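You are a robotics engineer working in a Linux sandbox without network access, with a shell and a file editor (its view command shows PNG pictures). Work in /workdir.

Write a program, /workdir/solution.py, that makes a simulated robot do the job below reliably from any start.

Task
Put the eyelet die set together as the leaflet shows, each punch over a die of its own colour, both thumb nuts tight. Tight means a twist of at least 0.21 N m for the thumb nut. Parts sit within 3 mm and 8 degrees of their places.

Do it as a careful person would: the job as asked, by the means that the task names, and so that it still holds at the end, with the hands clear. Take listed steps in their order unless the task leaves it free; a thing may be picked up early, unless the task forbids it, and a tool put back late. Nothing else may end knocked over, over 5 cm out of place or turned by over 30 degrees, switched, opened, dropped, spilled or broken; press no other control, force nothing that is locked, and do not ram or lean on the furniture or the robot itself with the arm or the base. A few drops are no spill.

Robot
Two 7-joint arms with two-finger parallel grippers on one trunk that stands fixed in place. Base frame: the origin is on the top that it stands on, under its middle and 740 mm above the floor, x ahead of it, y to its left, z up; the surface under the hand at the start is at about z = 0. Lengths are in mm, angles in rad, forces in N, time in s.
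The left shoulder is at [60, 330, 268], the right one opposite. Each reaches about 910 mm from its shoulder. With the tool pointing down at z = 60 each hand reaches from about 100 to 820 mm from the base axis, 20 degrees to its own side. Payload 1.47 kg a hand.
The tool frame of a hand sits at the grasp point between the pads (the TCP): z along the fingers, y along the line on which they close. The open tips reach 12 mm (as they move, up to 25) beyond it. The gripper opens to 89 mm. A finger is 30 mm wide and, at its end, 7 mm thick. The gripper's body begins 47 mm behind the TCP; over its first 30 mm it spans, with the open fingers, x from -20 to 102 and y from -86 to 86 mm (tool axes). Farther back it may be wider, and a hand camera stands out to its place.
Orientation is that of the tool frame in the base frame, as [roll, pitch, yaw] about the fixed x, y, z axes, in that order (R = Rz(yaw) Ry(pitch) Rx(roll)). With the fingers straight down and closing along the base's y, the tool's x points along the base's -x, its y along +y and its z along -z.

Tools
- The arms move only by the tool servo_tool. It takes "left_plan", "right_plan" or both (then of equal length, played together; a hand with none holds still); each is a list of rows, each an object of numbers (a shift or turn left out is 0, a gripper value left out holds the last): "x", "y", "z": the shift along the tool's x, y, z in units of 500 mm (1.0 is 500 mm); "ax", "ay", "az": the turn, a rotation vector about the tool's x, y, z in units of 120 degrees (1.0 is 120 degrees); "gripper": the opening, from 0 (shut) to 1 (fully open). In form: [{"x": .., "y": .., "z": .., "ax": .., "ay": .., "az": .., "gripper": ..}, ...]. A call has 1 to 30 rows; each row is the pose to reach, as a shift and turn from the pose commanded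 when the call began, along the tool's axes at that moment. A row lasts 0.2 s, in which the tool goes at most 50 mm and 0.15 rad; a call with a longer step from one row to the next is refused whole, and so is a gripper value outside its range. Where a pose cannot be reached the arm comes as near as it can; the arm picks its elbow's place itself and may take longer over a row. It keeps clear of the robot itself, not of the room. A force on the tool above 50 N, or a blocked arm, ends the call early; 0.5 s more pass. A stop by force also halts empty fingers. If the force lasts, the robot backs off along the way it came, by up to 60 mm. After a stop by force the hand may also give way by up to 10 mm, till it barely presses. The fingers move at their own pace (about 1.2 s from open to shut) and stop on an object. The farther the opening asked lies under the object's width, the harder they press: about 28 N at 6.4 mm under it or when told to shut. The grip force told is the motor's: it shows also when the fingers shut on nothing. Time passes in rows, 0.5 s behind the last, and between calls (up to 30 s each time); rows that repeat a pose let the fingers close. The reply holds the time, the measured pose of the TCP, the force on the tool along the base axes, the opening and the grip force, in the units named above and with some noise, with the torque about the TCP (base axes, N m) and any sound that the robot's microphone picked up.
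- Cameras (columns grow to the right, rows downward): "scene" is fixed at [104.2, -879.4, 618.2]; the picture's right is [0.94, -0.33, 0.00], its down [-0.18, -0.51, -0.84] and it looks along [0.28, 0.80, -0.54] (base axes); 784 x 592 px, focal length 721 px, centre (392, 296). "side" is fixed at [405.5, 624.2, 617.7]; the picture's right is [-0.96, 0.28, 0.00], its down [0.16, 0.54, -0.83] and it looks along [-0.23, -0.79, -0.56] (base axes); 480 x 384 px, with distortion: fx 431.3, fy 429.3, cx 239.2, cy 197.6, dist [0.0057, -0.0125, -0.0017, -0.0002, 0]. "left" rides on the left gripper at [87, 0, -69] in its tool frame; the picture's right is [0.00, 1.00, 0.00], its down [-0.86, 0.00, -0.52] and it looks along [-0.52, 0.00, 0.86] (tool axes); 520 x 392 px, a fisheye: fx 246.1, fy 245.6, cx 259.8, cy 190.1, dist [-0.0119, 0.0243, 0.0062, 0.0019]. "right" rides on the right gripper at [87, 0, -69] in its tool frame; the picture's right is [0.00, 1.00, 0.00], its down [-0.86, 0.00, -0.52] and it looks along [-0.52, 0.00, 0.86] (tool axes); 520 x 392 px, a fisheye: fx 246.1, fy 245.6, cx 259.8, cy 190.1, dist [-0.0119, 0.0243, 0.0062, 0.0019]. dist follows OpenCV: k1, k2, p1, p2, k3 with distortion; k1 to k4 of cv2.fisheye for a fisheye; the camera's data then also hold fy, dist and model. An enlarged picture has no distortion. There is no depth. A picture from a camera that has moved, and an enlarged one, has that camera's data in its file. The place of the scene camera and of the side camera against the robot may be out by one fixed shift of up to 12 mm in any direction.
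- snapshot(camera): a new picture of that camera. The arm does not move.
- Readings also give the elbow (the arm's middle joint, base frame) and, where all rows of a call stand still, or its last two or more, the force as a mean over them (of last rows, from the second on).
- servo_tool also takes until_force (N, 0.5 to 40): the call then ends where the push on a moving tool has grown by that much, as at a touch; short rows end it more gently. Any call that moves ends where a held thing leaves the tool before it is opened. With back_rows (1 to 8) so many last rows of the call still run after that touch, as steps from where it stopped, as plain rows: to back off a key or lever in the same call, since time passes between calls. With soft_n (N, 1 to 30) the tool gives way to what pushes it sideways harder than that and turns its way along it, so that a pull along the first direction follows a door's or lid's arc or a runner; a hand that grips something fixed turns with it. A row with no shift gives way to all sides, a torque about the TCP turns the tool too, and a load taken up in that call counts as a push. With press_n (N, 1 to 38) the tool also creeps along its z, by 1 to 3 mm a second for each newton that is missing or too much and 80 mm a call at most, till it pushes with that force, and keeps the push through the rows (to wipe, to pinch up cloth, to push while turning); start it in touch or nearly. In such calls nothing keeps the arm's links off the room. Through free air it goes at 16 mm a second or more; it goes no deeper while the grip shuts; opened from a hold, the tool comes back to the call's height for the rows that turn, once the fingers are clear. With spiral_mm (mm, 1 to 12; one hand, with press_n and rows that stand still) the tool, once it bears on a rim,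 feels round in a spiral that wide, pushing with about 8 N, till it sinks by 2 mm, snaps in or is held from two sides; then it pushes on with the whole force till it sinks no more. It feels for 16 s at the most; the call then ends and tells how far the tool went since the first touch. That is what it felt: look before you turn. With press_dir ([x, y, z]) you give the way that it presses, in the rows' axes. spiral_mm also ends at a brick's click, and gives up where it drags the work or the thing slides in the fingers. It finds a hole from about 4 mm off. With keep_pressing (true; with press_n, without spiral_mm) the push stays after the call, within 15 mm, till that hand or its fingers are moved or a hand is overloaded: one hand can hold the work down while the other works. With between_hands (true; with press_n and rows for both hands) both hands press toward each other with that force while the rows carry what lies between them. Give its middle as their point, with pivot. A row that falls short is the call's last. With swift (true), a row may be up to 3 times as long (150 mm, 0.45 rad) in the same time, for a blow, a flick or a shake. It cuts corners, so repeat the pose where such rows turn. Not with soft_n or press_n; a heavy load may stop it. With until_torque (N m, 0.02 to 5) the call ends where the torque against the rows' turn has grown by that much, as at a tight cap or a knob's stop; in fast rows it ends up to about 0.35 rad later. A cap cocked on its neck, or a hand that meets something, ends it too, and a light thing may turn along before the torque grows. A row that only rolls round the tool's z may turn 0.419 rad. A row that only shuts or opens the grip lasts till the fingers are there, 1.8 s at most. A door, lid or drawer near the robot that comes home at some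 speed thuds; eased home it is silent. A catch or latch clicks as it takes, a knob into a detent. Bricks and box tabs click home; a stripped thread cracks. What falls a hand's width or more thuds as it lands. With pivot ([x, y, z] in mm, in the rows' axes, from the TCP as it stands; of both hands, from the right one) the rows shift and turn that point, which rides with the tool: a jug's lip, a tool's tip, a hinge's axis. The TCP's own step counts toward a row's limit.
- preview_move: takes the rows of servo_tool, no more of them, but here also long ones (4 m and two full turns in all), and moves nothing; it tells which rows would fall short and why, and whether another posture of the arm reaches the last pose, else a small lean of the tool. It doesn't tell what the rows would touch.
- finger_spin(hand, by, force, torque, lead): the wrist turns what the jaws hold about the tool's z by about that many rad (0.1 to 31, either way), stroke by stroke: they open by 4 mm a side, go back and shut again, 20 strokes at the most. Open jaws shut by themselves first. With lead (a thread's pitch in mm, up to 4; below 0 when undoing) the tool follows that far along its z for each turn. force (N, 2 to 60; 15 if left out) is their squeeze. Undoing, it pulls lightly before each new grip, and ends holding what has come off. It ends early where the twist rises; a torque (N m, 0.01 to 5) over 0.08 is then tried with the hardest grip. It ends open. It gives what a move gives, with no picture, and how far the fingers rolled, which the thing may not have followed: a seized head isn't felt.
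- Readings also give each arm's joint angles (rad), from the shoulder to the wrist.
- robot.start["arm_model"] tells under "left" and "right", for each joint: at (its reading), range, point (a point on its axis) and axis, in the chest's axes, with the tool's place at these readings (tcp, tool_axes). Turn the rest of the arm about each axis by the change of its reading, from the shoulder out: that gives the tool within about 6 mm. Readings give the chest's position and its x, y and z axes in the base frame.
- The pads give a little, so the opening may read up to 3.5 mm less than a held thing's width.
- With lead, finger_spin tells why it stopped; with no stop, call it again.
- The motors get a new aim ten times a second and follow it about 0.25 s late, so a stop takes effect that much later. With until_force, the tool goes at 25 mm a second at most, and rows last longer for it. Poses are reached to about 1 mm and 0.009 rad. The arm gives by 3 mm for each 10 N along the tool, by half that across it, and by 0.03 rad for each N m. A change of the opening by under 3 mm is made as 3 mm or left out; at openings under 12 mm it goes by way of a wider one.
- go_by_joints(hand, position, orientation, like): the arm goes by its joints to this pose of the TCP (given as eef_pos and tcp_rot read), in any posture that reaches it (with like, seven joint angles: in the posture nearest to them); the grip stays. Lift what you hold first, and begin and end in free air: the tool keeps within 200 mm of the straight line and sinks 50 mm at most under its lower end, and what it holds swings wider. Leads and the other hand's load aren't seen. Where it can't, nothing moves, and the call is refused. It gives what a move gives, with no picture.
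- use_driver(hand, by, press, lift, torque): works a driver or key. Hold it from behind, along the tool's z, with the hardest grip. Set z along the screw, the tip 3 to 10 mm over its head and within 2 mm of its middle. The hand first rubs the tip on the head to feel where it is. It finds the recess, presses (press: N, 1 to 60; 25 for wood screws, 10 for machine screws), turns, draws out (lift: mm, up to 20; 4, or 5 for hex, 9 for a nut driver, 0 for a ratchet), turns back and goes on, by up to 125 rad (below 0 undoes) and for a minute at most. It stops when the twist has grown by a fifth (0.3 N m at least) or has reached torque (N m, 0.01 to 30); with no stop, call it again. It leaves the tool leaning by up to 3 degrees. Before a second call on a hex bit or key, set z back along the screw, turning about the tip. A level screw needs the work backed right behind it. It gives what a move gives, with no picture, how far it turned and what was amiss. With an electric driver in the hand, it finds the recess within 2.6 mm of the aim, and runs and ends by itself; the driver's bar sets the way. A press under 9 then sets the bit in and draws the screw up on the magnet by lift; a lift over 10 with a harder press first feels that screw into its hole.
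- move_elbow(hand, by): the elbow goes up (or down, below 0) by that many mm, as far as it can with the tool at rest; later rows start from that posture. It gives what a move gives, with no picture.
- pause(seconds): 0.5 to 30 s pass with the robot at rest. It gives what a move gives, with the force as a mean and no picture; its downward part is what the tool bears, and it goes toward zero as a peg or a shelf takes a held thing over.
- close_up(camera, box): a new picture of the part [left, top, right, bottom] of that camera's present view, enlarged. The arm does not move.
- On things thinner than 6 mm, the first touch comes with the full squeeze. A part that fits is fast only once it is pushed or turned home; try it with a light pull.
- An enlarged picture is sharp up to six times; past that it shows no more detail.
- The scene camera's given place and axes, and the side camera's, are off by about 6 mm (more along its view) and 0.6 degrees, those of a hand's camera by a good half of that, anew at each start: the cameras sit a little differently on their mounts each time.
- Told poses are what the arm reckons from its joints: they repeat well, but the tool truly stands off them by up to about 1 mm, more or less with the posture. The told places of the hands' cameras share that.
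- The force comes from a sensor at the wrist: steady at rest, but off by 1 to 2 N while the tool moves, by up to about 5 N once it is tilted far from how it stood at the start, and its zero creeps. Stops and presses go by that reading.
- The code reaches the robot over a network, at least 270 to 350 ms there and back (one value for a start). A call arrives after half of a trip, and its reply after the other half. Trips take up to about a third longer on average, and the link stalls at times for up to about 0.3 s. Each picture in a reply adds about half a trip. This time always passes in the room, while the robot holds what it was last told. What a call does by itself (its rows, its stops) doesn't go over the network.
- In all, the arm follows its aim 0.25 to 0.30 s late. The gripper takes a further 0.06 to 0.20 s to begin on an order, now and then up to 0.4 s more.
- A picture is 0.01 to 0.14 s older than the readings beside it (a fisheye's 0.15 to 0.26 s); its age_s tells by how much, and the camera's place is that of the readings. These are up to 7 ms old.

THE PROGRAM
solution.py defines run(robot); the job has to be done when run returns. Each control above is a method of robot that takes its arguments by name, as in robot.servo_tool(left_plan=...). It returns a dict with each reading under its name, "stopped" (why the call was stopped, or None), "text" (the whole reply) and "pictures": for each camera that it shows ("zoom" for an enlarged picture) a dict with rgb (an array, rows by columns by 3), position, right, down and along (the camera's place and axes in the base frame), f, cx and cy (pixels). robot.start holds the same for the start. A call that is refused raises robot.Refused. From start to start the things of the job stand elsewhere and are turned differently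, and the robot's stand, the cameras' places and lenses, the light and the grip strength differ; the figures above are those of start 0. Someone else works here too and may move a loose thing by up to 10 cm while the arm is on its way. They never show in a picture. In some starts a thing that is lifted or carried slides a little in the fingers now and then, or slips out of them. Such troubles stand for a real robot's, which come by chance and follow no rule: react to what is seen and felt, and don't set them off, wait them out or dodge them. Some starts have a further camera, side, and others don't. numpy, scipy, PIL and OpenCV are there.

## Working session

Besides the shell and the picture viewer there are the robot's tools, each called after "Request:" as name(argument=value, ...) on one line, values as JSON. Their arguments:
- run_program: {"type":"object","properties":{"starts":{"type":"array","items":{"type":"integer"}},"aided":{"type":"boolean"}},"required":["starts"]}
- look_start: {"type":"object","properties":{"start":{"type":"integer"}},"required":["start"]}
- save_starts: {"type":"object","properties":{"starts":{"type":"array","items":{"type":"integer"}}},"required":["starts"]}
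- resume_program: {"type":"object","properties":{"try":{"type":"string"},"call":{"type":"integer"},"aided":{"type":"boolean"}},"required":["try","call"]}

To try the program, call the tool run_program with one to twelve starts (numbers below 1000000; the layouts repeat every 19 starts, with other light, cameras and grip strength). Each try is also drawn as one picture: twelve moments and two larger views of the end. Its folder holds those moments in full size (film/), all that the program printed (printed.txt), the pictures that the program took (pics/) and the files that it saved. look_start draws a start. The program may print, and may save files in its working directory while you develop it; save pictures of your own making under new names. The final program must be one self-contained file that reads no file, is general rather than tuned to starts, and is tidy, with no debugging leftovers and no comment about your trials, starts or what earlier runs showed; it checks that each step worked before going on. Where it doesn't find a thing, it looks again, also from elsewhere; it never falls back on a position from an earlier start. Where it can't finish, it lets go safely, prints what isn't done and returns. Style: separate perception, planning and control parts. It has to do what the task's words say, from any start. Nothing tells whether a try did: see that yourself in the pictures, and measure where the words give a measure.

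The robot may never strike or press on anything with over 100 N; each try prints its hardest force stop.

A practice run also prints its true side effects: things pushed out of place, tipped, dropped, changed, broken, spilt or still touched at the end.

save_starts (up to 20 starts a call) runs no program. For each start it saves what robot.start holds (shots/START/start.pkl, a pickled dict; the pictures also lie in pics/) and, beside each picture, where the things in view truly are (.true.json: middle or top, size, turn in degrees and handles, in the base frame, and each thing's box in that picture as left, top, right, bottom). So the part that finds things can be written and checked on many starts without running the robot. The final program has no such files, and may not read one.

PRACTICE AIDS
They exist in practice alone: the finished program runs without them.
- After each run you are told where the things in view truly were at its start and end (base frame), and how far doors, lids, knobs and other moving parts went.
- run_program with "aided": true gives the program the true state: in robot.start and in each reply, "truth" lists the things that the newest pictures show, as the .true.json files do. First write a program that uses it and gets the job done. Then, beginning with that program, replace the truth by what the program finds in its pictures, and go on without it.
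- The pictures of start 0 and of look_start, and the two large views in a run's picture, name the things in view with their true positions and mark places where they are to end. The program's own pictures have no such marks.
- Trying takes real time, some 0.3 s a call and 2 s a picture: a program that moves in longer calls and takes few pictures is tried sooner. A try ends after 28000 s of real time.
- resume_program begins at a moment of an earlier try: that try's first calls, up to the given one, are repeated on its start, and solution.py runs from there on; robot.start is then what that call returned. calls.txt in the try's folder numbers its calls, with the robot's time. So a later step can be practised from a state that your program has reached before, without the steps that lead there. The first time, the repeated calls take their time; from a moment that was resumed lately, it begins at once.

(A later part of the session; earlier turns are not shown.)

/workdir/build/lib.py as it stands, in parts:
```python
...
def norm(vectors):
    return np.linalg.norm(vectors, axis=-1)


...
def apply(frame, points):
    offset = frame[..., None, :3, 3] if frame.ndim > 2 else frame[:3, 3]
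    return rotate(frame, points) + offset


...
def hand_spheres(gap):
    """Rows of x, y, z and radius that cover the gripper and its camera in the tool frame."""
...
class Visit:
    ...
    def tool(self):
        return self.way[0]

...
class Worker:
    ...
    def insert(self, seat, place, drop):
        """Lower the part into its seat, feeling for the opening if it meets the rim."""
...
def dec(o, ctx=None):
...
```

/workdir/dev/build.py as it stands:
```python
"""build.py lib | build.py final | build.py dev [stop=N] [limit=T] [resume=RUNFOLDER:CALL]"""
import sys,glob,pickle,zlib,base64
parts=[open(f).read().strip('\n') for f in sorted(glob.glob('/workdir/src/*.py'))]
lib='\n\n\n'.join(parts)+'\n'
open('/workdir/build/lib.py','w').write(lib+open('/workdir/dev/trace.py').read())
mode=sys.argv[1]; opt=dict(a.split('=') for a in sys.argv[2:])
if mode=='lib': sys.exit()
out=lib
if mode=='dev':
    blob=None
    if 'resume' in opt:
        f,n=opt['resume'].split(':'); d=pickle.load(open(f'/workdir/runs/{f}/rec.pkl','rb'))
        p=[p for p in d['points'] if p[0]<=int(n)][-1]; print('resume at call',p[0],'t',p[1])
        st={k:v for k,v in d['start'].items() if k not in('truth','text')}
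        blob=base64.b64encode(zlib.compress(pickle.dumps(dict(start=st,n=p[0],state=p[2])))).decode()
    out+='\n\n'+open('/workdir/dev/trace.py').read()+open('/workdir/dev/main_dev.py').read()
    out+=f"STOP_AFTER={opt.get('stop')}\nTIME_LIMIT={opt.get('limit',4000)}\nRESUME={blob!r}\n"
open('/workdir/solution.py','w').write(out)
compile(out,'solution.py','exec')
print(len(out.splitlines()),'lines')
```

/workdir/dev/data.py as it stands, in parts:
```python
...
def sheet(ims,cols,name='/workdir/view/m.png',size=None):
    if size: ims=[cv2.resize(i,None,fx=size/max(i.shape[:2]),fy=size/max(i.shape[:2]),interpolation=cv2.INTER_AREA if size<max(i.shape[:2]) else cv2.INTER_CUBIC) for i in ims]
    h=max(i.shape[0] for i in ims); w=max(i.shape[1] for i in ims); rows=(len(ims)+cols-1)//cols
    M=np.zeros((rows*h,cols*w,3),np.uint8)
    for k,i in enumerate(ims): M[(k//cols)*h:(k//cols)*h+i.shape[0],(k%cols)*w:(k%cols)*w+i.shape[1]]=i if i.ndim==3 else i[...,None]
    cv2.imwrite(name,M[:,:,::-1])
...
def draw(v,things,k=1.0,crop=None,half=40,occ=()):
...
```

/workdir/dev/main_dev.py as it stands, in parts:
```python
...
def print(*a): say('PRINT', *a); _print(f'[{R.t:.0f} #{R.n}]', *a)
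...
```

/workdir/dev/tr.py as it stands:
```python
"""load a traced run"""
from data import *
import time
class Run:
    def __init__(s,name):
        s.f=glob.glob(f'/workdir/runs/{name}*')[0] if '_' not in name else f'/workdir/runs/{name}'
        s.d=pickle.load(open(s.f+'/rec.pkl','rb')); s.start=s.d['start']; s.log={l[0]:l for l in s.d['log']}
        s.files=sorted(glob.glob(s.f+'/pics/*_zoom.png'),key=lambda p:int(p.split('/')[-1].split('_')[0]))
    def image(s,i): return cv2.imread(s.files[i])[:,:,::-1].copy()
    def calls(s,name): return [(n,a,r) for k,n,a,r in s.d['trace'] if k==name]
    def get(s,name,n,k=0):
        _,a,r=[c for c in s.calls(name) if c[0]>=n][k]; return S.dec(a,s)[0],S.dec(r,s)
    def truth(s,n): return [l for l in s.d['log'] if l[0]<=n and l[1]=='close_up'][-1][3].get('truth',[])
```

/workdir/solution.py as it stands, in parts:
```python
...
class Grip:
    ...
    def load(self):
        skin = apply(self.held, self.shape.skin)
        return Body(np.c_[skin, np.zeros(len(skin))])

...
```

```bash
cd /workdir; grep -v "swing\|plan_move" runs/026_start18/log.txt | awk -F'[# ]' '$3>=330 && $3<=480' | cut -c1-250
```

```text
[759 #335 p123]   fit_die_set die shoe[272.2 -57.3  60.4] tilt0.1 m0.67 t0.74 e809 | d[ 0.23 -0.25  0.42] tilt0 dyaw0.11 moved[0.63 0.1  0.17] 
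[759 #335 p123]   fit_at_seat spring[ 270.  -132.3   43.2] tilt0.3 m0.83 t0.98 e194 | d[-0.05 -0.26  1.16] tilt0 error 1.0 
[759 #335 p123] FILL punch holder 0
[769 #341 p126]   inspect punch holder[ 305.2 -242.8   28.3] tilt0.8 m0.93 t1.00 e1606 | d[ 0.19 -0.77  0.29] tilt0 dyaw-0.25 (2s)
[786 #347 p128]   fit_in_hand punch holder[ 305.1 -243.2   28.1] tilt0.2 m0.89 t1.00 e404 | d[ 0.05 -0.2   0.15] tilt0 dyaw-0.30 moved[-0.98  0.39  0.58] rot0.4 
[793 #350 p129]   fit_in_hand punch holder[270.6 -57.3 139. ] tilt0.3 m0.89 t1.00 e415 | d[-0.42 -0.27  0.04] tilt0 dyaw-0.25 moved[-0.08 -0.06  0.1 ] rot0.2 
[793 #351 p130]   fit_die_set die shoe[272.3 -57.3  60.2] tilt0.0 m0.00 t0.00 e0 | d[ 0.3  -0.31  0.25] tilt0 dyaw0.12 moved[0. 0. 0.] 
[801 #355 p132]   find_die_set False 
[801 #355 p132] PRINT Trying again: the die set is not where it was
[804 #357 p133]   fit_in_hand punch holder[213.  -81.9 356.5] tilt13.5 m0.88 t1.00 e410 | d[-0.05  0.08  0.52] tilt14 dyaw-0.52 moved[ 0.08 -0.04 -0.13] rot0.2 
[821 #362 p133] FILL punch holder 0
[830 #368 p136]   inspect punch holder[438.5  95.9   7.1] tilt0.3 m0.89 t0.00 e1523 | d[ 0.53 -1.09  0.15] tilt0 dyaw0.31 
[846 #374 p138]   fit_in_hand punch holder[437.2  96.1   6.9] tilt0.1 m0.84 t1.00 e392 | d[-0.8  -0.87 -0.06] tilt0 dyaw0.29 moved[0.07 0.33 0.08] rot0.2 
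[855 #377 p139]   fit_in_hand punch holder[270.2 -58.  139.2] tilt0.4 m0.88 t1.00 e412 | d[ 0.21 -0.04  0.18] tilt0 dyaw0.35 moved[ 0.03 -0.02 -0.03] rot0.2 
[855 #378 p140]   fit_die_set die shoe[278.2 -52.3  60.3] tilt0.0 m0.96 t0.00 e107 | d[6.17 4.71 0.25] tilt0 dyaw0.37 moved[5.86 5.02 0.  ] 
[859 #381 p141]   fit_in_hand punch holder[274.7 -52.2 135.2] tilt0.2 m0.90 t1.00 e421 | d[-0.35 -0.16  0.16] tilt0 dyaw0.33 moved[ 0.   -0.02  0.02] rot0.1 
[859 #382 p142]   fit_die_set die shoe[282.7 -47.3  60.2] tilt0.0 m0.97 t0.00 e107 | d[10.71  9.74  0.25] tilt0 dyaw0.30 moved[ 4.54  5.03 -0.  ] 
[864 #384 p142]    stop: stopped in row 5 (right hand): the force on the tool changed by as much as was asked; the  [280.4 -46.9 146.4] F [-0.5, 0.1, -2.4] M [0.02, -0.11, -0.01] gap 42.0 []
[868 #387 p142]    stop: stopped in row 4 (right hand): the force on the tool changed by as much as was asked; the  [280.3 -48.5 146.2] F [-1.1, -0.2, -1.2] M [-0.04, -0.1, 0.01] gap 42.0 []
[872 #390 p142]    stop: stopped in row 4 (right hand): the force on the tool changed by as much as was asked; the  [279.7 -46.3 146.4] F [-0.4, 0.1, -2.8] M [-0.03, -0.06, 0.01] gap 42.0 []
[875 #393 p142]    stop: stopped in row 4 (right hand): the force on the tool changed by as much as was asked; the  [280.6 -47.2 146.1] F [-0.5, 0.0, -2.3] M [0.0, -0.1, 0.01] gap 42.0 []
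[879 #396 p142]    stop: stopped in row 4 (right hand): the force on the tool changed by as much as was asked; the  [279.6 -47.1 146.2] F [-0.6, -0.2, -2.5] M [0.03, -0.11, 0.0] gap 42.0 []
[883 #399 p142]    stop: stopped in row 4 (right hand): the force on the tool changed by as much as was asked; the  [279.9 -49.9 146.2] F [-0.3, -0.1, -2.4] M [0.05, -0.06, -0.01] gap 42.0 []
[887 #402 p142]    stop: stopped in row 4 (right hand): the force on the tool changed by as much as was asked; the  [279.9 -44.6 146.2] F [-0.4, 0.0, -2.3] M [0.04, -0.09, 0.0] gap 42.0 []
[892 #405 p142]    stop: stopped in row 4 (right hand): the force on the tool changed by as much as was asked; the  [280.3 -51.1 146.1] F [-0.4, 0.0, -2.4] M [-0.01, -0.08, 0.0] gap 42.0 []
[896 #408 p142]    stop: stopped in row 4 (right hand): the force on the tool changed by as much as was asked; the  [279.7 -44.  146. ] F [-0.4, 0.0, -2.6] M [-0.01, -0.08, 0.01] gap 42.0 []
[901 #411 p142]    stop: stopped in row 4 (right hand): the force on the tool changed by as much as was asked; the  [279.5 -43.8 146.1] F [-0.5, -0.2, -2.1] M [0.01, -0.08, 0.0] gap 42.0 []
[904 #414 p142]    stop: stopped in row 4 (right hand): the force on the tool changed by as much as was asked; the  [279.6 -43.9 146. ] F [-0.4, 0.2, -2.1] M [0.03, -0.08, -0.01] gap 42.0 []
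[906 #415 p142] PRINT Trying again: the punch holder does not go in
[908 #418 p143]   fit_in_hand punch holder[280.2 -44.3 139.6] tilt0.4 m0.90 t1.00 e413 | d[ 0.2  -0.34 -0.37] tilt0 dyaw0.37 moved[-0.04  0.04 -0.38] rot0.3 
[927 #423 p143] FILL punch holder 0
[936 #429 p146]   inspect punch holder[438.7  95.8   7.2] tilt0.2 m0.92 t0.00 e1596 | d[-0.26 -0.22  0.17] tilt0 dyaw0.04 
[952 #435 p148]   fit_in_hand punch holder[437.9  95.8   7.1] tilt0.2 m0.84 t1.00 e394 | d[-0.05 -0.21  0.07] tilt0 dyaw-0.01 moved[0.11 0.32 1.05] rot0.2 
[962 #438 p149]   fit_in_hand punch holder[280.5 -47.9 139.8] tilt0.5 m0.89 t1.00 e419 | d[0.54 0.13 0.81] tilt0 dyaw0.49 moved[ 0.   -0.01  0.06] rot0.2 
[962 #439 p150]   fit_die_set die shoe[287.9 -42.2  60.3] tilt0.0 m0.96 t0.00 e109 | d[15.85 14.77  0.25] tilt0 dyaw0.52 moved[5.15 5.03 0.  ] 
[965 #442 p151]   fit_in_hand punch holder[285.5 -42.1 136.1] tilt0.2 m0.90 t1.00 e424 | d[ 0.48 -0.07  0.15] tilt0 dyaw0.43 moved[ 0.02 -0.   -0.03] rot0.1 
[965 #443 p152]   fit_die_set die shoe[292.7 -37.2  60.2] tilt0.0 m0.98 t0.00 e110 | d[20.75 19.81  0.25] tilt0 dyaw0.48 moved[ 4.9   5.04 -0.  ] 
[970 #445 p152]    stop: stopped in row 4 (right hand): the force on the tool changed by as much as was asked; the  [289.9 -37.3 147.5] F [-0.4, 0.1, -2.7] M [-0.03, -0.07, 0.0] gap 42.0 []
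[974 #448 p152]    stop: stopped in row 5 (right hand): the force on the tool changed by as much as was asked; the  [289.8 -38.8 147.3] F [-0.7, 0.1, -2.0] M [0.05, -0.07, 0.0] gap 42.0 []
[978 #451 p152]    stop: stopped in row 4 (right hand): the force on the tool changed by as much as was asked; the  [289.2 -36.  147.1] F [-0.6, 0.0, -2.7] M [-0.01, -0.09, 0.0] gap 42.0 []
[982 #454 p152]    stop: stopped in row 4 (right hand): the force on the tool changed by as much as was asked; the  [291.  -37.1 146.7] F [-0.6, 0.0, -2.6] M [0.0, -0.08, 0.0] gap 42.0 []
[986 #457 p152]    stop: stopped in row 4 (right hand): the force on the tool changed by as much as was asked; the  [288.7 -37.2 146.8] F [-0.7, 0.0, -2.1] M [-0.12, -0.08, -0.01] gap 42.0 []
[991 #460 p152]    stop: stopped in row 4 (right hand): the force on the tool changed by as much as was asked; the  [290.3 -39.4 146.9] F [-0.6, -0.3, -1.9] M [0.03, -0.08, 0.02] gap 42.0 []
[995 #463 p152]    stop: stopped in row 4 (right hand): the force on the tool changed by as much as was asked; the  [290.1 -34.9 146.4] F [-0.4, 0.0, -2.5] M [0.03, -0.08, 0.0] gap 42.0 []
[1000 #466 p152]    stop: stopped in row 4 (right hand): the force on the tool changed by as much as was asked; the  [289.7 -40.9 146.6] F [-0.6, -0.1, -2.1] M [-0.08, -0.05, 0.0] gap 42.0 []
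[1004 #469 p152]    stop: stopped in row 6 (right hand): the force on the tool changed by as much as was asked; the  [289.5 -32.9 141.9] F [-0.2, 1.4, -2.5] M [0.0, -0.1, 0.02] gap 42.0 []
[1008 #472 p152]    stop: stopped in row 4 (right hand): the force on the tool changed by as much as was asked; the  [290.9 -33.3 141.8] F [-0.2, 0.9, -2.4] M [0.06, -0.09, 0.03] gap 42.0 []
[1012 #475 p152]    stop: stopped in row 4 (right hand): the force on the tool changed by as much as was asked; the  [290.5 -33.2 142.1] F [0.0, 1.0, -2.1] M [0.11, -0.06, 0.03] gap 42.0 []
[1013 #476 p152] PRINT Trying again: the punch holder does not go in
[1016 #479 p153]   fit_in_hand punch holder[290.  -34.  140.5] tilt5.3 m0.86 t1.00 e386 | d[-0.04 -1.01  0.53] tilt5 dyaw0.39 moved[-0.2   0.02 -0.68] rot5.5 
```

```bash
cd /workdir; cat > /tmp/v.py <<'E'
import sys; sys.path.insert(0,'/workdir/dev')
from tr import *
R=Run('026_start18')
ims=[]
for n in (351,378,382):
    a,r=R.get('fit_die_set',n)
    v=a[1][0]; ims.append(draw(v,[a[0]],1.0,occ=a[2]))
    print(v.size,v.scale,v.tool[:3,3])
sheet(ims,3,size=520)
E
python3 dev/build.py lib; python3 /tmp/v.py
```

```text
[520 520] 1.9500548220372127 [270.2 -56.3 155.4]
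[520 520] 1.9357054748132145 [269.9 -58.1 157.9]
[520 520] 1.942314056169108 [274.2 -52.3 153.9]
```

View /workdir/view/m.png

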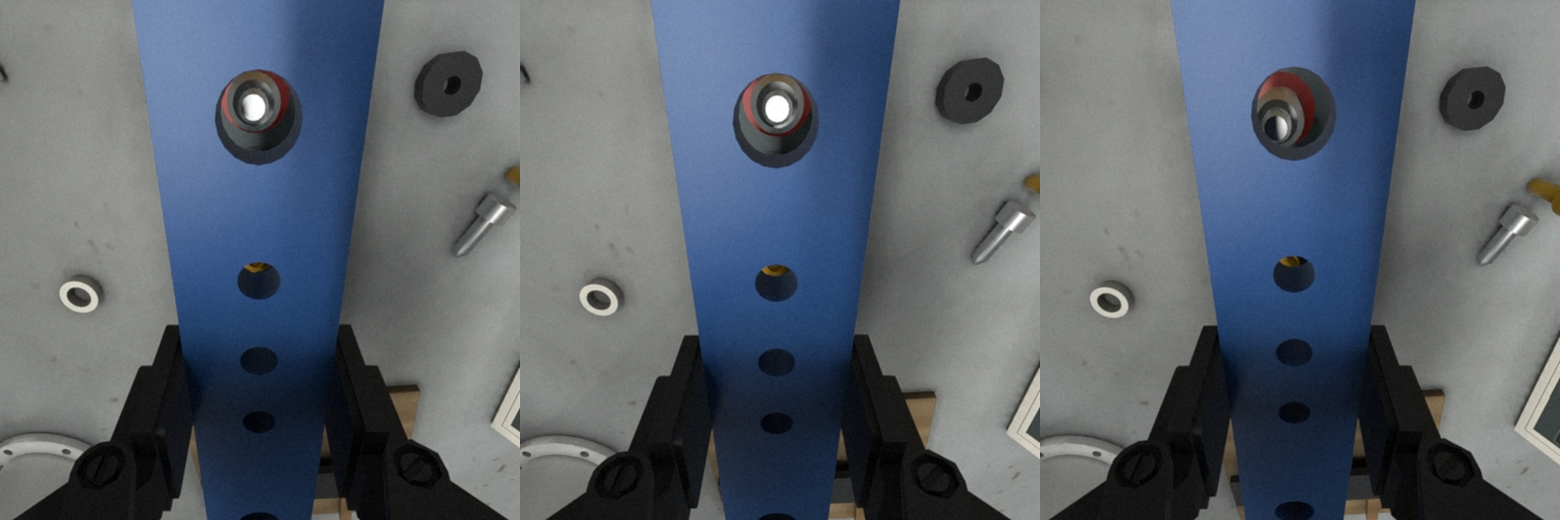

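```bash
cd /workdir; for d in runs/025* runs/026*; do echo $d $(ls $d/pics | wc -l) $(stat -c %y $d/pics/* | sort | sed -n '1p;$p' | cut -c12-19) $(stat -c %y $d/log.txt | cut -c12-19) $(tail -1 $d/log.txt | cut -c1-80); done; ls runs/026_start18; python3 - <<'E'
import pickle,numpy as np
np.set_printoptions(suppress=True,precision=2,linewidth=200)
P=pickle.load(open('/workdir/build/probe.pkl','rb'))
print(len(P),type(P[0]),[type(x) for x in P[0]])
from collections import Counter
print(Counter((p[0],p[1][:50]) for p in P))
E
cat solution.py | head -70
```

```text
runs/025_start4 364 00:00:00 00:00:00 03:05:58 [883 #429 p178] PRINT dev stop
runs/026_start0 274 00:00:00 00:00:00 05:07:38 [1240 #320 p133] PRINT Trying again: the hook die cannot be gripped where it lie
runs/026_start18 518 00:00:00 00:00:00 04:21:17 [1975 #806 p255] swing True
runs/026_start2 342 00:00:00 00:00:00 03:57:58 [1420 #755 p167] PRINT Trying again: the arm fell short
runs/026_start9 342 00:00:00 00:00:00 04:21:54 [1494 #407 p167] PRINT Trying again: the hook die cannot be gripped where it lie
calls.txt
film
film.png
log.txt
pics
printed.txt
rec.pkl
solution.py
185 <class 'tuple'> [<class 'int'>, <class 'str'>, <class 'numpy.ndarray'>, <class 'numpy.ndarray'>, <class 'numpy.ndarray'>]
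Counter({(2, "the arm would meet the robot's body"): 48, (0, 'the arm would meet the other arm'): 40, (3, "the arm would meet the robot's body"): 38, (1, 'the arm would meet the other arm'): 37, (1, "the arm would meet the robot's body"): 5, (1, 'joint 1, 7 at its end (1 is at the shoulder)'): 4, (1, 'joint 1 at its end (1 is at the shoulder)'): 4, (0, "the arm would meet the robot's body"): 3, (3, 'joint 2, 4 at its end (1 is at the shoulder)'): 2, (3, 'joint 4 at its end (1 is at the shoulder)'): 2, (0, 'joint 1 at its end (1 is at the shoulder)'): 1, (3, 'joint 2, 7 at its end (1 is at the shoulder)'): 1})
"""Put the eyelet die set together as its leaflet shows.

The hand cameras survey the bench, and every thing is found by laying a model of its edges over
several pictures.  Each part is then looked at closely, taken with a grasp that is clear of its
neighbours both where it lies and where it goes, set in under a light force guard and checked.
A part that cannot go straight in is first laid down in a better way, and one that is lost is
looked for again.

Sections: geometry, models, perception, planning, control, the job.
Lengths are in mm, angles in rad and forces in N; poses are 4 x 4 matrices in the base frame.
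"""

import contextlib
import functools
import itertools
from dataclasses import dataclass, field, replace

import cv2
import numpy as np
from scipy import ndimage
from scipy.spatial.transform import Rotation


# ======================================================================================
# Geometry
# ======================================================================================

X, Y, Z = np.eye(3)


def norm(vectors):
    return np.linalg.norm(vectors, axis=-1)


def unit(vectors):
    vectors = np.asarray(vectors, float)
    return vectors / np.maximum(norm(vectors), 1e-9)[..., None]


def dot(a, b):
    return np.sum(a * b, axis=-1)


def pose(rotation=np.eye(3), position=(0.0, 0.0, 0.0)):
    """One pose, or a stack of poses."""
    rotation, position = np.asarray(rotation, float), np.asarray(position, float)
    result = np.zeros(np.broadcast_shapes(rotation.shape[:-2], position.shape[:-1]) + (4, 4))
    result[..., :3, :3], result[..., :3, 3], result[..., 3, 3] = rotation, position, 1.0
    return result


def shift(x=0.0, y=0.0, z=0.0):
    return pose(position=np.stack(np.broadcast_arrays(x, y, z), -1))


def turn(axis, angle):
    vectors = np.asarray(axis, float) * np.asarray(angle, float)[..., None]
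    matrices = Rotation.from_rotvec(vectors.reshape(-1, 3)).as_matrix()
    return pose(matrices.reshape(vectors.shape[:-1] + (3, 3)))


def inverse(frame):
    back = np.swapaxes(frame[..., :3, :3], -1, -2)
    return pose(back, -(back @ frame[..., :3, 3:])[..., 0])


def rotate(frame, vectors):
    return np.asarray(vectors) @ np.swapaxes(frame[..., :3, :3], -1, -2)
```

```bash
cd /workdir; cat > /tmp/p.py <<'E'
import sys; sys.path.insert(0,'/workdir/dev')
from data import *
P=pickle.load(open('/workdir/build/probe.pkl','rb'))
print(P[0][4])
def segd(a,b,c,d):
    s=np.linspace(a,b,40)[:,None]; t=np.linspace(c,d,60)[None]; D=S.norm(s-t); i,j=np.unravel_index(D.argmin(),D.shape); return D.min(),i/39,t[0,j,2]
for kinds,word in (((0,1),'other'),((2,),'body'),((3,),'body')):
  rows=[]
  for k,why,T,q,pts in P:
    if k in kinds and word in why:
        own=np.sign(pts[0,1])
        if k==2: c,d=np.array([15,0,120.]),np.array([-60,0,700.])
        else: y=330*own*(1 if k==3 else -1); c,d=np.array([60,y,0.]),np.array([60,y,330.])
        tcp=T[:3,3]; z=T[:3,2]
        h=S.hand_spheres(88); H=S.apply(T,h[:,:3]); dd=S.norm(H[:,None]-np.linspace(c,d,60)).min(1)-h[:,3]; i=dd.argmin()
        rows.append([dd.min(),*h[i,:3],H[i,2],*segd(tcp,tcp-247*z,c,d),*segd(pts[3],pts[5],c,d)[:2],np.degrees(np.arccos(-z[2]))])
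  rows=np.array(rows); print(kinds); print(np.round(rows[np.argsort(rows[:,0])][::(2 if len(rows)>60 else 2)],1))
E
python3 /tmp/p.py
```

```text
[[  59.97  330.12  268.  ]
 [  59.97  330.12  268.  ]
 [ 115.13  166.22  504.53]
 [ 128.68  126.03  473.48]
 [ 233.21 -184.5   347.29]
 [ 233.21 -184.5   347.29]
 [ 229.09 -253.36  245.15]]
(0, 1)
[[  57.4    0.    81.   -75.   120.   147.     0.8  234.9  215.9    1.     0. ]
 [  69.     0.    81.   -75.   120.   146.     0.8  234.9  214.9    1.     0. ]
 [  69.5    0.    81.   -75.   139.3  134.     0.    44.7  195.2    1.    29.3]
 [  71.8    0.   -81.   -75.   245.4  160.     0.   167.8  245.9    1.     0.6]
 [  73.6    0.    81.   -75.   120.   140.     0.8  234.9  209.2    1.     0. ]
 [  76.9  105.    -7.   -90.   251.8  187.7    0.7  330.   270.1    1.     6.8]
 [  79.5    0.   -81.   -75.   229.4  146.1    0.7  330.   233.5    1.    12.4]
 [  83.   105.    -7.   -90.   233.1  170.4    0.8  330.   237.3    1.    15.8]
 [  84.3   91.     7.   -97.   142.   140.     0.8  234.9  209.2    1.     0. ]
 [  86.8  105.    -7.   -90.   260.   203.     0.3  246.1  283.     1.     0. ]
 [  88.6    0.   -81.   -75.   132.4  146.     0.    44.7  200.2    1.     9.6]
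 [  89.4    0.    81.   -75.   245.   166.     0.3  246.1  249.6    1.     0. ]
 [  92.5  105.     7.   -90.   200.   180.     0.3  173.4  218.4    1.     0. ]
 [  95.2    0.    81.   -75.   185.   158.     0.3  173.4  228.     1.     0. ]
 [  96.3    0.   -81.   -75.   120.   180.     0.8  234.9  216.7    1.     0. ]
 [  97.1  105.    -7.   -90.   202.3  180.3    0.9  330.   213.1    1.     3.7]
 [ 100.1  105.    -7.   -90.   200.   180.     0.3  173.4  218.4    1.     0. ]
 [ 101.1    0.    81.   -75.   204.7  174.4    0.4  251.7  257.3    1.    34.6]
 [ 105.5    0.   -81.   -75.   185.   178.     0.3  173.4  216.7    1.     0. ]
 [ 106.3    0.   -81.   -75.    99.   177.6    1.   274.1  214.2    1.    22.6]
 [ 107.6  105.     7.   -90.   181.5  158.5    1.   330.   230.9    1.    12.7]
 [ 108.7    0.    81.   -75.   335.2  196.     0.   257.3  317.     1.     0.4]
 [ 112.1  105.     7.   -90.   340.   217.5    0.4  330.   323.8    1.     6.2]
 [ 114.5    0.     0.  -240.   267.3  163.2    1.   274.1  221.2    1.    22.1]
 [ 117.7  105.     7.   -90.   350.   223.     0.1  285.3  338.2    1.     0. ]
 [ 119.8  105.     7.   -90.   350.6  220.     0.   257.3  338.9    1.     4.5]
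 [ 122.8    0.    81.   -75.   245.   210.     0.3  246.1  257.3    1.     0. ]
 [ 124.4  105.    -7.   -90.   350.   190.     0.1  285.3  311.9    1.     0. ]
 [ 124.9    0.   -81.   -75.   245.   190.     0.3  246.1  241.4    1.     0. ]
 [ 125.8  105.     7.   -90.   337.8  219.2    0.4  330.   295.5    1.     6.5]
 [ 126.5  105.    -7.   -90.   260.   239.     0.3  246.1  280.5    1.     0. ]
 [ 127.4    0.    81.   -75.   335.   190.     0.1  285.3  286.3    1.     0. ]
 [ 128.2    0.     0.  -240.   388.   178.6    1.   330.   226.2    1.    24.7]
 [ 128.7  105.     7.   -90.   359.8  227.     0.   257.3  329.1    1.    17.8]
 [ 132.5    0.     0.  -240.   279.   182.1    1.   285.3  218.1    1.    12.8]
 [ 132.6    0.   -81.   -75.   268.3  187.     0.   167.8  298.7    1.    32.1]
 [ 136.     0.    81.   -75.   335.   226.     0.1  285.3  310.9    1.     0. ]
 [ 137.7    0.    81.   -75.   355.5  200.     0.   257.3  333.     1.    19.8]
 [ 140.1   -4.    53.5    0.4  280.9  194.     0.   257.3  335.2    1.    33.5]]
(2,)
[[ -30.5    1.    24.  -108.   356.2   24.9    0.7  414.9  103.1    1.    20.5]
 [ -23.4    0.     0.  -240.   448.    27.     1.   454.2   51.9    1.    38.4]
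 [ -18.7    1.   -24.   -84.   346.8    9.1    0.   257.6  156.6    1.    17.2]
 [ -14.1    0.    16.  -132.   302.    18.5    0.   169.2   85.1    1.     0. ]
 [ -12.3    0.     0.  -180.   440.    14.8    0.   257.6   90.9    1.     0. ]
 [ -11.2   52.     0.  -117.3  270.5   45.2    0.4  247.8   36.1    1.    30.6]
 [ -10.8    0.    16.  -132.   302.    21.5    0.   169.2   93.4    1.     0. ]
 [  -8.7    1.   -24.   -84.   344.    33.9    0.   257.6  106.9    1.     0. ]
 [  -6.9   17.    42.   -59.   317.9   40.8    0.   257.6  175.     1.    23.8]
 [  -6.4   17.    25.   -59.   235.8    3.4    0.   179.   115.3    1.    22.9]
 [  -5.3    9.   -54.5  -35.1  209.6   48.5    0.   159.3  138.1    1.     6.1]
 [  -3.1    0.    81.   -75.   152.4   49.6    1.   336.3  114.4    1.    20.6]
 [  -1.8  -48.     9.   -91.   181.5   59.9    0.3  169.2   22.2    0.9   33.2]
 [  -0.4   17.    42.   -59.   229.    50.3    0.   159.3  114.3    1.     0. ]
 [   1.3   66.     0.  -106.7  207.4   73.     0.8  306.8  133.1    1.    11.9]
 [   3.8   16.    50.5   12.4  157.6   56.5    0.   159.3  125.7    1.     0. ]
 [   4.4   95.    -7.   -75.   185.    90.8    0.1  120.   149.1    1.     0. ]
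 [   5.8    0.     0.  -210.   313.4   55.6    0.6  238.    65.9    1.    14.4]
 [   9.4   80.     0.   -96.   251.8   77.4    1.   405.1  109.5    1.    10.4]
 [  11.6   91.     7.   -97.   135.4   93.9    0.3  120.   147.1    1.     4.5]
 [  14.9    0.     0.  -240.   276.6   65.8    0.9  257.6   90.3    1.    15.2]
 [  21.9    0.    81.   -75.   129.9  106.     0.2  120.   237.8    1.    35.4]
 [  35.2    1.    24.   -84.   129.    84.     0.3  120.   120.9    1.     0. ]
 [  38.6    0.    81.   -75.   127.7   96.8    0.3  120.   128.7    1.     5.8]]
(3,)
[[  29.9   95.    -7.   -75.   335.   105.     0.1  285.3  145.7    0.7    0. ]
 [  46.1    0.    81.   -75.   320.5  136.5    0.3  330.   139.3    0.7   27. ]
 [  50.2    0.   -81.   -75.   335.   141.     0.1  285.3  147.5    0.7    0. ]
 [  51.7    0.    81.   -75.   335.2  128.     0.   257.3  146.8    0.7    0.5]
 [  52.3    0.   -81.   -75.   335.   142.     0.1  285.3  147.7    0.7    0. ]
 [  56.3    0.    81.   -75.   341.8  109.     0.3  330.   144.4    0.7   10.9]
 [  58.3  105.    -7.   -90.   200.   152.     0.3  173.4   32.7    0.8    0. ]
 [  59.9    0.    16.  -132.   369.   113.4    0.5  330.   113.3    0.8   34.3]
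 [  63.3    0.    81.   -75.   335.   123.     0.1  285.3  146.     0.7    0. ]
 [  63.9    0.    81.   -75.   180.5  140.6    0.9  330.    21.6    0.8    3.2]
 [  64.3  105.     7.   -90.   128.5  175.8    0.1   61.5   73.5    0.6   27. ]
 [  66.9    0.     0.  -180.   343.7  116.6    0.7  330.    54.1    0.8   15.2]
 [  67.1    0.   -81.   -75.   350.9  137.     0.   257.3  165.     0.6   13.3]
 [  69.3  105.    -7.   -90.   260.   171.     0.3  246.1   87.7    0.7    0. ]
 [  72.5    4.    53.5    0.4  117.7  127.     0.   111.9  112.3    0.6   38.1]
 [  74.1    0.    81.   -75.   115.5  164.4    0.2   78.3   43.     0.7   21.4]
 [  78.6    0.    81.   -75.   185.   169.     0.3  173.4   45.5    0.7    0. ]
 [  84.2   16.    50.5   12.4   65.4  114.     0.    44.7  104.4    0.6   35.9]
 [ 139.6  -48.     9.  -115.   160.   203.     0.8  234.9   62.5    0.7    0. ]]
```

```bash
cd /workdir; cat > /tmp/p.py <<'E'
import sys; sys.path.insert(0,'/workdir/dev')
from data import *
P=pickle.load(open('/workdir/build/probe.pkl','rb'))
for kinds,word in (((0,1),'other'),((3,),'body')):
 for side in (1,-1):
  rows=[]
  for k,why,T,q,pts in P:
    own=np.sign(pts[0,1])
    if k in kinds and word in why and own==side:
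        y=330*own*(1 if k==3 else -1); c=np.array([60,y])
        h=S.hand_spheres(88); H=S.apply(T,h[:,:3]); dd=S.norm(H[:,:2]-c)-h[:,3]; i=dd.argmin()
        w=T[:3,3]-247*T[:3,2]
        rows.append([np.degrees(np.arctan2(*(H[i,:2]-c)[::-1])),H[i,2],dd.min(),*h[i,:3],S.norm(T[:2,3]-c),T[2,3],S.norm(w[:2]-c),w[2]])
  rows=np.array(rows); print(kinds,side,'az z d | sphere | tcp r z | wrist r z')
  if len(rows) and (side==1 or kinds==(3,)): print(np.round(rows[np.argsort(rows[:,1])]).astype(int))
E
python3 /tmp/p.py; grep -n "def run" -A45 solution.py | tail -50
```

```text
(0, 1) 1 az z d | sphere | tcp r z | wrist r z
[[  21   40   96   16  -50   12  143   45  178  289]
 [  25   41   84   16  -50   12  136   45  182  287]
 [  57   99  106    0  -81  -75  210   45  178  273]
 [  57  104   85   16  -50   12  137  110  195  344]
 [  27  113   76   16  -50   12  129  110  218  335]
 [  74  120   57    0   81  -75  147   45  147  292]
 [  41  120   69    0   81  -75  146   45  146  292]
 [  20  120   96    0  -81  -75  180   45  180  292]
 [  97  120   74    0   81  -75  140   45  140  292]
 [  57  132   89    0  -81  -75  146   45  180  289]
 [  74  135   69    0  -81  -75  141   45  180  262]
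 [  46  137  118  -48    9  -91  167   45  177  292]
 [  76  139   69    0   81  -75  134   45  182  260]
 [ 106  142   81   91   -7  -97  140   45  140  292]
 [  25  142   84   91    7  -97  140   45  140  292]
 [  38  181  108  105    7  -90  210  110  157  351]
 [  45  182   98   16   50   12  146  170  269  383]
 [   0  183  126  105    7  -90  203  110  177  354]
 [  54  185  105    0  -81  -75  178  110  178  357]
 [  93  185   95    0   81  -75  158  110  158  357]
 [  92  185   91    0   81  -75  158  110  158  357]
 [  63  187   93    0  -81  -75  151  110  194  349]
 [  19  194  106    0   81  -75  178  110  195  354]
 [  66  200  100  105   -7  -90  180  110  180  357]
 [  57  200   77  105   -7  -90  180  110  180  357]
 [  32  200   63  105    7  -90  158  110  158  357]
 [   3  200   93  105    7  -90  180  110  180  357]
 [  63  202   97  105   -7  -90  183  110  180  356]
 [  96  205  101    0   81  -75  184  170  192  373]
 [  33  211   72    0   81  -75  126  110  226  333]
 [  94  229   80    0  -81  -75  161  170  142  411]
 [  73  233   83  105   -7  -90  216  170  157  408]
 [  55  238   97    0  -81  -75  190  170  158  397]
 [  59  241  112    0    0 -240  299   45  159  246]
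 [  61  245   89    0  -81  -75  179  170  179  417]
 [  16  245  125    0  -81  -75  198  170  198  417]
 [  42  245  123    0   81  -75  210  170  210  417]
 [  24  245  129    0  -81  -75  214  170  214  417]
 [  12  245  125    0  -81  -75  190  170  190  417]
 [  86  245   89    0   81  -75  166  170  166  417]
 [  86  245   89    0   81  -75  166  170  166  417]
 [  76  245   72    0  -81  -75  160  170  162  417]
 [  45  248  123    0   81  -75  204  170  217  417]
 [  47  250  121    0  -81  -75  187  170  199  417]
 [  71  252   77  105   -7  -90  199  170  183  415]
 [ 103  260   70  105   -7  -90  158  170  166  416]
 [  40  260  128  105   -7  -90  242  170  242  417]
 [  43  260  126  105   -7  -90  239  170  239  417]
 [  64  260   87  105   -7  -90  203  170  203  417]
 [ 101  260  100  105   -7  -90  175  170  175  417]
 [  56  267  115    0    0 -240  249   45  163  274]
 [  42  268  133    0  -81  -75  187  170  292  379]
 [  57  269  103    0    0 -240  200   45  153  276]
 [  44  276  125  105    7  -90  200  170  271  403]
 [  28  279  132    0    0 -240  233   45  182  286]
 [  14  326  129    0    0 -240  253  110  178  332]
 [  27  327  134    0    0 -240  284  110  182  333]
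 [  38  335  136    0   81  -75  226  260  226  507]
 [  10  335  132    0   81  -75  187  260  187  507]
 [  56  335  127    0   81  -75  190  260  190  507]
 [  57  335  107    0  -81  -75  195  260  195  507]
 [  25  335  139    0  -81  -75  226  260  226  507]
 [  57  335  109    0   81  -75  196  260  196  507]
 [  10  338  126  105    7  -90  226  260  205  505]
 [  50  340  112  105    7  -90  226  260  200  506]
 [  98  350  123  105   -7  -90  190  260  190  507]
 [  51  350  116  105    7  -90  223  260  223  507]
 [  61  351  112    0   81  -75  184  260  232  500]
 [  48  351  118  105    7  -90  220  260  229  506]
 [  13  352  126  105    7  -90  220  260  221  507]
 [  37  356  135    0   81  -75  200  260  276  492]
 [  43  357  139    0   81  -75  194  260  299  466]
 [  23  360  125  105    7  -90  227  260  268  495]
 [   1  365  135    0    0 -240  254  170  185  371]
 [  34  388  119    0    0 -240  270  170  167  394]
 [  76  390  110  105    7  -90  162  260  296  459]
 [  70  449   93    0    0 -240  238  260  142  454]]
(0, 1) -1 az z d | sphere | tcp r z | wrist r z
(3,) 1 az z d | sphere | tcp r z | wrist r z
[[  -9   65   84   16   50   12  114   45  230  245]
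 [ -77  100   76    0  -81  -75  137   45  180  265]
 [ -21  116   74    0   81  -75  165   45  181  275]
 [   5  116   73    0   81  -75  164   45  200  250]
 [ -23  118   73    4   54    0  127  110  238  304]
 [ -26  120   96    0   81  -75  186   45  186  292]
 [ -34  128   64  105    7  -90  176   45  204  265]
 [ -64  135   82  105    7  -90  187   45  187  292]
 [ -65  158   59  105    7  -90  119   45  182  284]
 [ -12  160  141  -48    9 -115  204   45  204  292]
 [ -15  160  140  -48    9 -115  203   45  203  292]
 [ -27  181   64    0   81  -75  151  110  140  357]
 [ -41  185   79    0   81  -75  169  110  169  357]
 [ -28  185   64    0   81  -75  152  110  152  357]
 [ -62  185   67    0   81  -75  149  110  149  357]
 [   4  200   58  105   -7  -90  152  110  152  357]
 [  31  209   57  105   -7  -90  142  110  162  356]
 [ -41  235   55    0   81  -75  154  170  133  404]
 [   5  255   67  -48    9  -91  115  170  154  401]
 [  -4  260   69  105   -7  -90  171  170  171  417]
 [ -19  262   72    0   81  -75  135  170  188  410]
 [ -36  271   63  -16   50   12  113  260  240  468]
 [ -14  319   68   17  -42  -59  123  260  126  507]
 [ -58  321   46    0   81  -75  145  260  149  480]
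 [  -1  335   50    0  -81  -75  141  260  141  507]
 [ -75  335   63    0   81  -75  123  260  123  507]
 [ -42  335   52    0  -81  -75  141  260  141  507]
 [ -43  335   52    0  -81  -75  142  260  142  507]
 [ -12  335   52    0   81  -75  128  260  129  507]
 [  10  335   51    0   81  -75  131  260  132  507]
 [ -32  351   64    0  -81  -75  137  260  192  500]
 [ -43  352   38  -48   -9  -91   81  260  149  483]
 [ -63  357   47   91    7  -97  112  260  112  507]
 [  59  357   29   91   -7  -97  105  260  105  507]
 [  -6  402   57    0    0 -240  147  170  107  408]
 [ -29  415   53    0   16 -156  111  260  111  503]
 [ -45  416   57    0   16 -156  109  260  109  507]
 [  16  458   38    0    0 -240  160  260   89  464]]
(3,) -1 az z d | sphere | tcp r z | wrist r z
2340:def run(robot):
2341-    job = Job(robot)
2342-    try:
2343-        job.work()
2344-    finally:
2345-        job.worker.disturbed.clear()
2346-        job.persist(job.leave)
2347-        job.report()
2348-
2349-import pickle
2350:def run(robot):
2351-    w=Worker(robot); R,L=w.arms; w.park(R); w.arm=L; w.go(frame_along(-Z,[-1,0,0],(330,0,250))); rng=np.random.default_rng(0); out=[]
2352-    for k in range(260):
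2353-        kind=k%4; tilt=rng.uniform(0,.7)*(rng.random()<.6); z=rng.choice([45,110,170,260])
2354-        F=frame_along(-direction(tilt,rng.uniform(0,6.28)),direction(np.pi/2,rng.uniform(0,6.28)))
2355-        a,b=[((330,-150),(60,-330)),((200,-20),(60,-330)),((330,rng.uniform(-150,150)),(0,0)),((300,rng.uniform(100,330)),(60,330))][kind]
2356-        A,B=shift(*a,z)@F,shift(*b,z)@F
2357-        if not L.kinematics.solve(A[None])[1][0]: continue
2358-        ch=inverse(L.pose)@np.stack([A,B]); tw=np.hstack([ch[:,:3,3]/500,rotation_vector(ch)/L.TURN_UNIT])
2359-        try: t=robot.preview_move(left_plan=[dict(zip(("x","y","z","ax","ay","az"),r)) for r in tw.tolist()])['text']
2360-        except robot.Refused as e: t='REF '+str(e)
2361-        out.append((kind,A,B,t))
2362-    pickle.dump((out,R.joints,{k:v for k,v in robot.start.items() if k!='pictures'}),open('probe.pkl','wb'))
```

```bash
cd /workdir; cat > /tmp/p.py <<'E'
import sys; sys.path.insert(0,'/workdir/dev')
from tr import *
N={'spring':'die spring','collar':'nylon collar'}
real={};ph={}
for name in ('025_start4','026_start0','026_start2','026_start9','026_start18'):
    R=Run(name); seen=set()
    for n,t,st in R.d['points']:
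        b=S.dec(st['bench'],R)
        if b.shoe is None: continue
        T=[]
        known={}
        for l in R.d['log']:
            if l[1]=='close_up' and isinstance(l[3],dict): T+=l[3].get('truth') or []
        T+=R.start.get('truth') or []
        for p in b.parts:
            if not p.shape.is_round: continue
            key=(p.shape.name,round(p.evidence,2))
            if key in seen: continue
            seen.add(key)
            nm=N.get(p.shape.name,p.shape.name)
            c=[x for x in T if x['name']==nm and S.norm(np.array(x['centre'])-p.centre)<6]
            if p.shape is S.NUT: ok=p.match>.5
            else: ok=bool(c)
            (real if ok else ph).setdefault(p.shape.name,[]).append((round(p.evidence),round(p.match,2),round(p.tint,2),name[-2:],*np.round(p.centre).astype(int).tolist()))
for k in real:
    r=sorted(real[k]); print(k,'REAL n',len(r),'weakest',r[:4])
for k in ph:
    r=sorted(set(ph[k]))[::-1]; print(k,'PHANTOM n',len(r),'strongest',r[:9])
E
python3 /tmp/p.py
```

```text
spring REAL n 14 weakest [(251, np.float64(0.86), np.float32(0.98), 't9', 378, 182, 31), (366, np.float64(0.86), np.float32(0.92), 't2', 71, 53, 22), (375, np.float64(0.87), np.float32(1.0), 't9', 273, -32, 22), (449, np.float64(0.76), np.float32(1.0), '18', 445, 40, 22)]
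collar REAL n 16 weakest [(217, np.float64(0.87), np.float32(0.95), 't9', 336, -15, 5), (220, np.float64(0.9), np.float32(0.88), '18', 145, -110, 5), (364, np.float64(0.83), np.float32(0.93), 't9', 491, 186, 5), (372, np.float64(0.76), np.float32(0.69), '18', 172, 195, 10)]
hook die REAL n 56 weakest [(76, np.float64(0.76), np.float32(1.0), 't9', 460, -18, 12), (187, np.float64(0.63), np.float32(0.83), 't4', 451, -13, 12), (207, np.float64(0.65), np.float32(0.94), 't0', 300, -51, 12), (215, np.float64(0.67), np.float32(0.93), 't0', 300, -51, 12)]
thumb nut REAL n 21 weakest [(40, np.float64(0.59), np.float32(0.84), '18', 510, -637, 17), (40, np.float64(0.67), np.float32(0.96), 't4', 522, 389, 275), (50, np.float64(0.57), np.float32(0.95), '18', 529, -652, 15), (175, np.float64(0.76), np.float32(0.97), 't9', 416, 42, 16)]
hook punch REAL n 36 weakest [(105, np.float64(0.75), np.float32(0.9), '18', 427, -30, 22), (118, np.float64(0.72), np.float32(0.87), 't2', 116, 77, 22), (143, np.float64(0.73), np.float32(0.81), 't9', 432, -186, 22), (157, np.float64(0.77), np.float32(0.74), 't0', 289, -10, 31)]
eyelet die REAL n 15 weakest [(117, np.float64(0.78), np.float32(0.6), '18', 490, 207, 13), (137, np.float64(0.7), np.float32(0.6), 't9', 557, 164, 13), (142, np.float64(0.67), np.float32(0.6), 't9', 561, 165, 14), (189, np.float64(0.68), np.float32(0.6), 't2', 475, 80, 13)]
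eyelet punch REAL n 16 weakest [(34, np.float64(0.54), np.float32(0.6), 't9', 475, 40, 7), (117, np.float64(0.5), np.float32(0.6), '18', 414, -65, 7), (143, np.float64(0.71), np.float32(0.6), 't9', 473, 39, 7), (145, np.float64(0.51), np.float32(0.6), 't9', 202, 178, 7)]
collar PHANTOM n 23 strongest [(108, np.float64(0.43), np.float32(0.86), 't2', 495, 333, 13), (57, np.float64(0.38), np.float32(0.71), 't9', 301, -149, 33), (53, np.float64(0.31), np.float32(0.71), 't4', 455, 156, 15), (50, np.float64(0.31), np.float32(0.83), 't0', 472, -109, 33), (44, np.float64(0.36), np.float32(0.78), 't0', 526, -234, 13), (41, np.float64(0.26), np.float32(0.87), 't0', 455, 2, 13), (38, np.float64(0.35), np.float32(0.76), 't2', 109, -181, 33), (37, np.float64(0.31), np.float32(0.77), 't9', 257, -145, 33), (37, np.float64(0.23), np.float32(0.82), 't4', 430, 281, 13)]
thumb nut PHANTOM n 33 strongest [(104, np.float64(0.45), np.float32(0.99), 't0', 68, 10, 15), (73, np.float64(0.43), np.float32(0.83), 't9', 305, -131, 36), (69, np.float64(0.44), np.float32(0.8), 't9', 300, -130, 36), (66, np.float64(0.43), np.float32(0.8), 't9', 310, -130, 35), (56, np.float64(0.28), np.float32(0.91), 't0', 280, -399, 42), (54, np.float64(0.31), np.float32(0.86), 't9', 305, -155, 32), (53, np.float64(0.36), np.float32(0.83), 't9', 316, -116, 22), (49, np.float64(0.4), np.float32(0.88), '18', 433, -641, 17), (47, np.float64(0.36), np.float32(0.79), 't9', 300, -130, 35)]
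eyelet punch PHANTOM n 7 strongest [(56, np.float64(0.57), np.float32(0.6), '18', 264, -18, 37), (34, np.float64(0.57), np.float32(0.58), 't0', 528, -247, 277), (24, np.float64(0.5), np.float32(0.6), 't4', 524, 141, 283), (20, np.float64(0.4), np.float32(0.6), 't4', 318, -174, 113), (19, np.float64(0.4), np.float32(0.6), '18', 268, 15, 113), (18, np.float64(0.51), np.float32(0.57), '18', 492, 147, 290), (15, np.float64(0.43), np.float32(0.58), '18', 272, 18, 112)]
spring PHANTOM n 2 strongest [(186, np.float64(0.54), np.float32(0.94), 't2', 293, 213, 41), (64, np.float64(0.5), np.float32(0.96), '18', 278, 19, 86)]
hook punch PHANTOM n 3 strongest [(29, np.float64(0.37), np.float32(1.0), '18', 409, -656, 22), (28, np.float64(0.39), np.float32(0.98), '18', 462, -652, 24), (15, np.float64(0.25), np.float32(0.85), '18', 268, -84, 41)]
eyelet die PHANTOM n 1 strongest [(48, np.float64(0.59), np.float32(0.6), '18', 276, -42, 47)]
```

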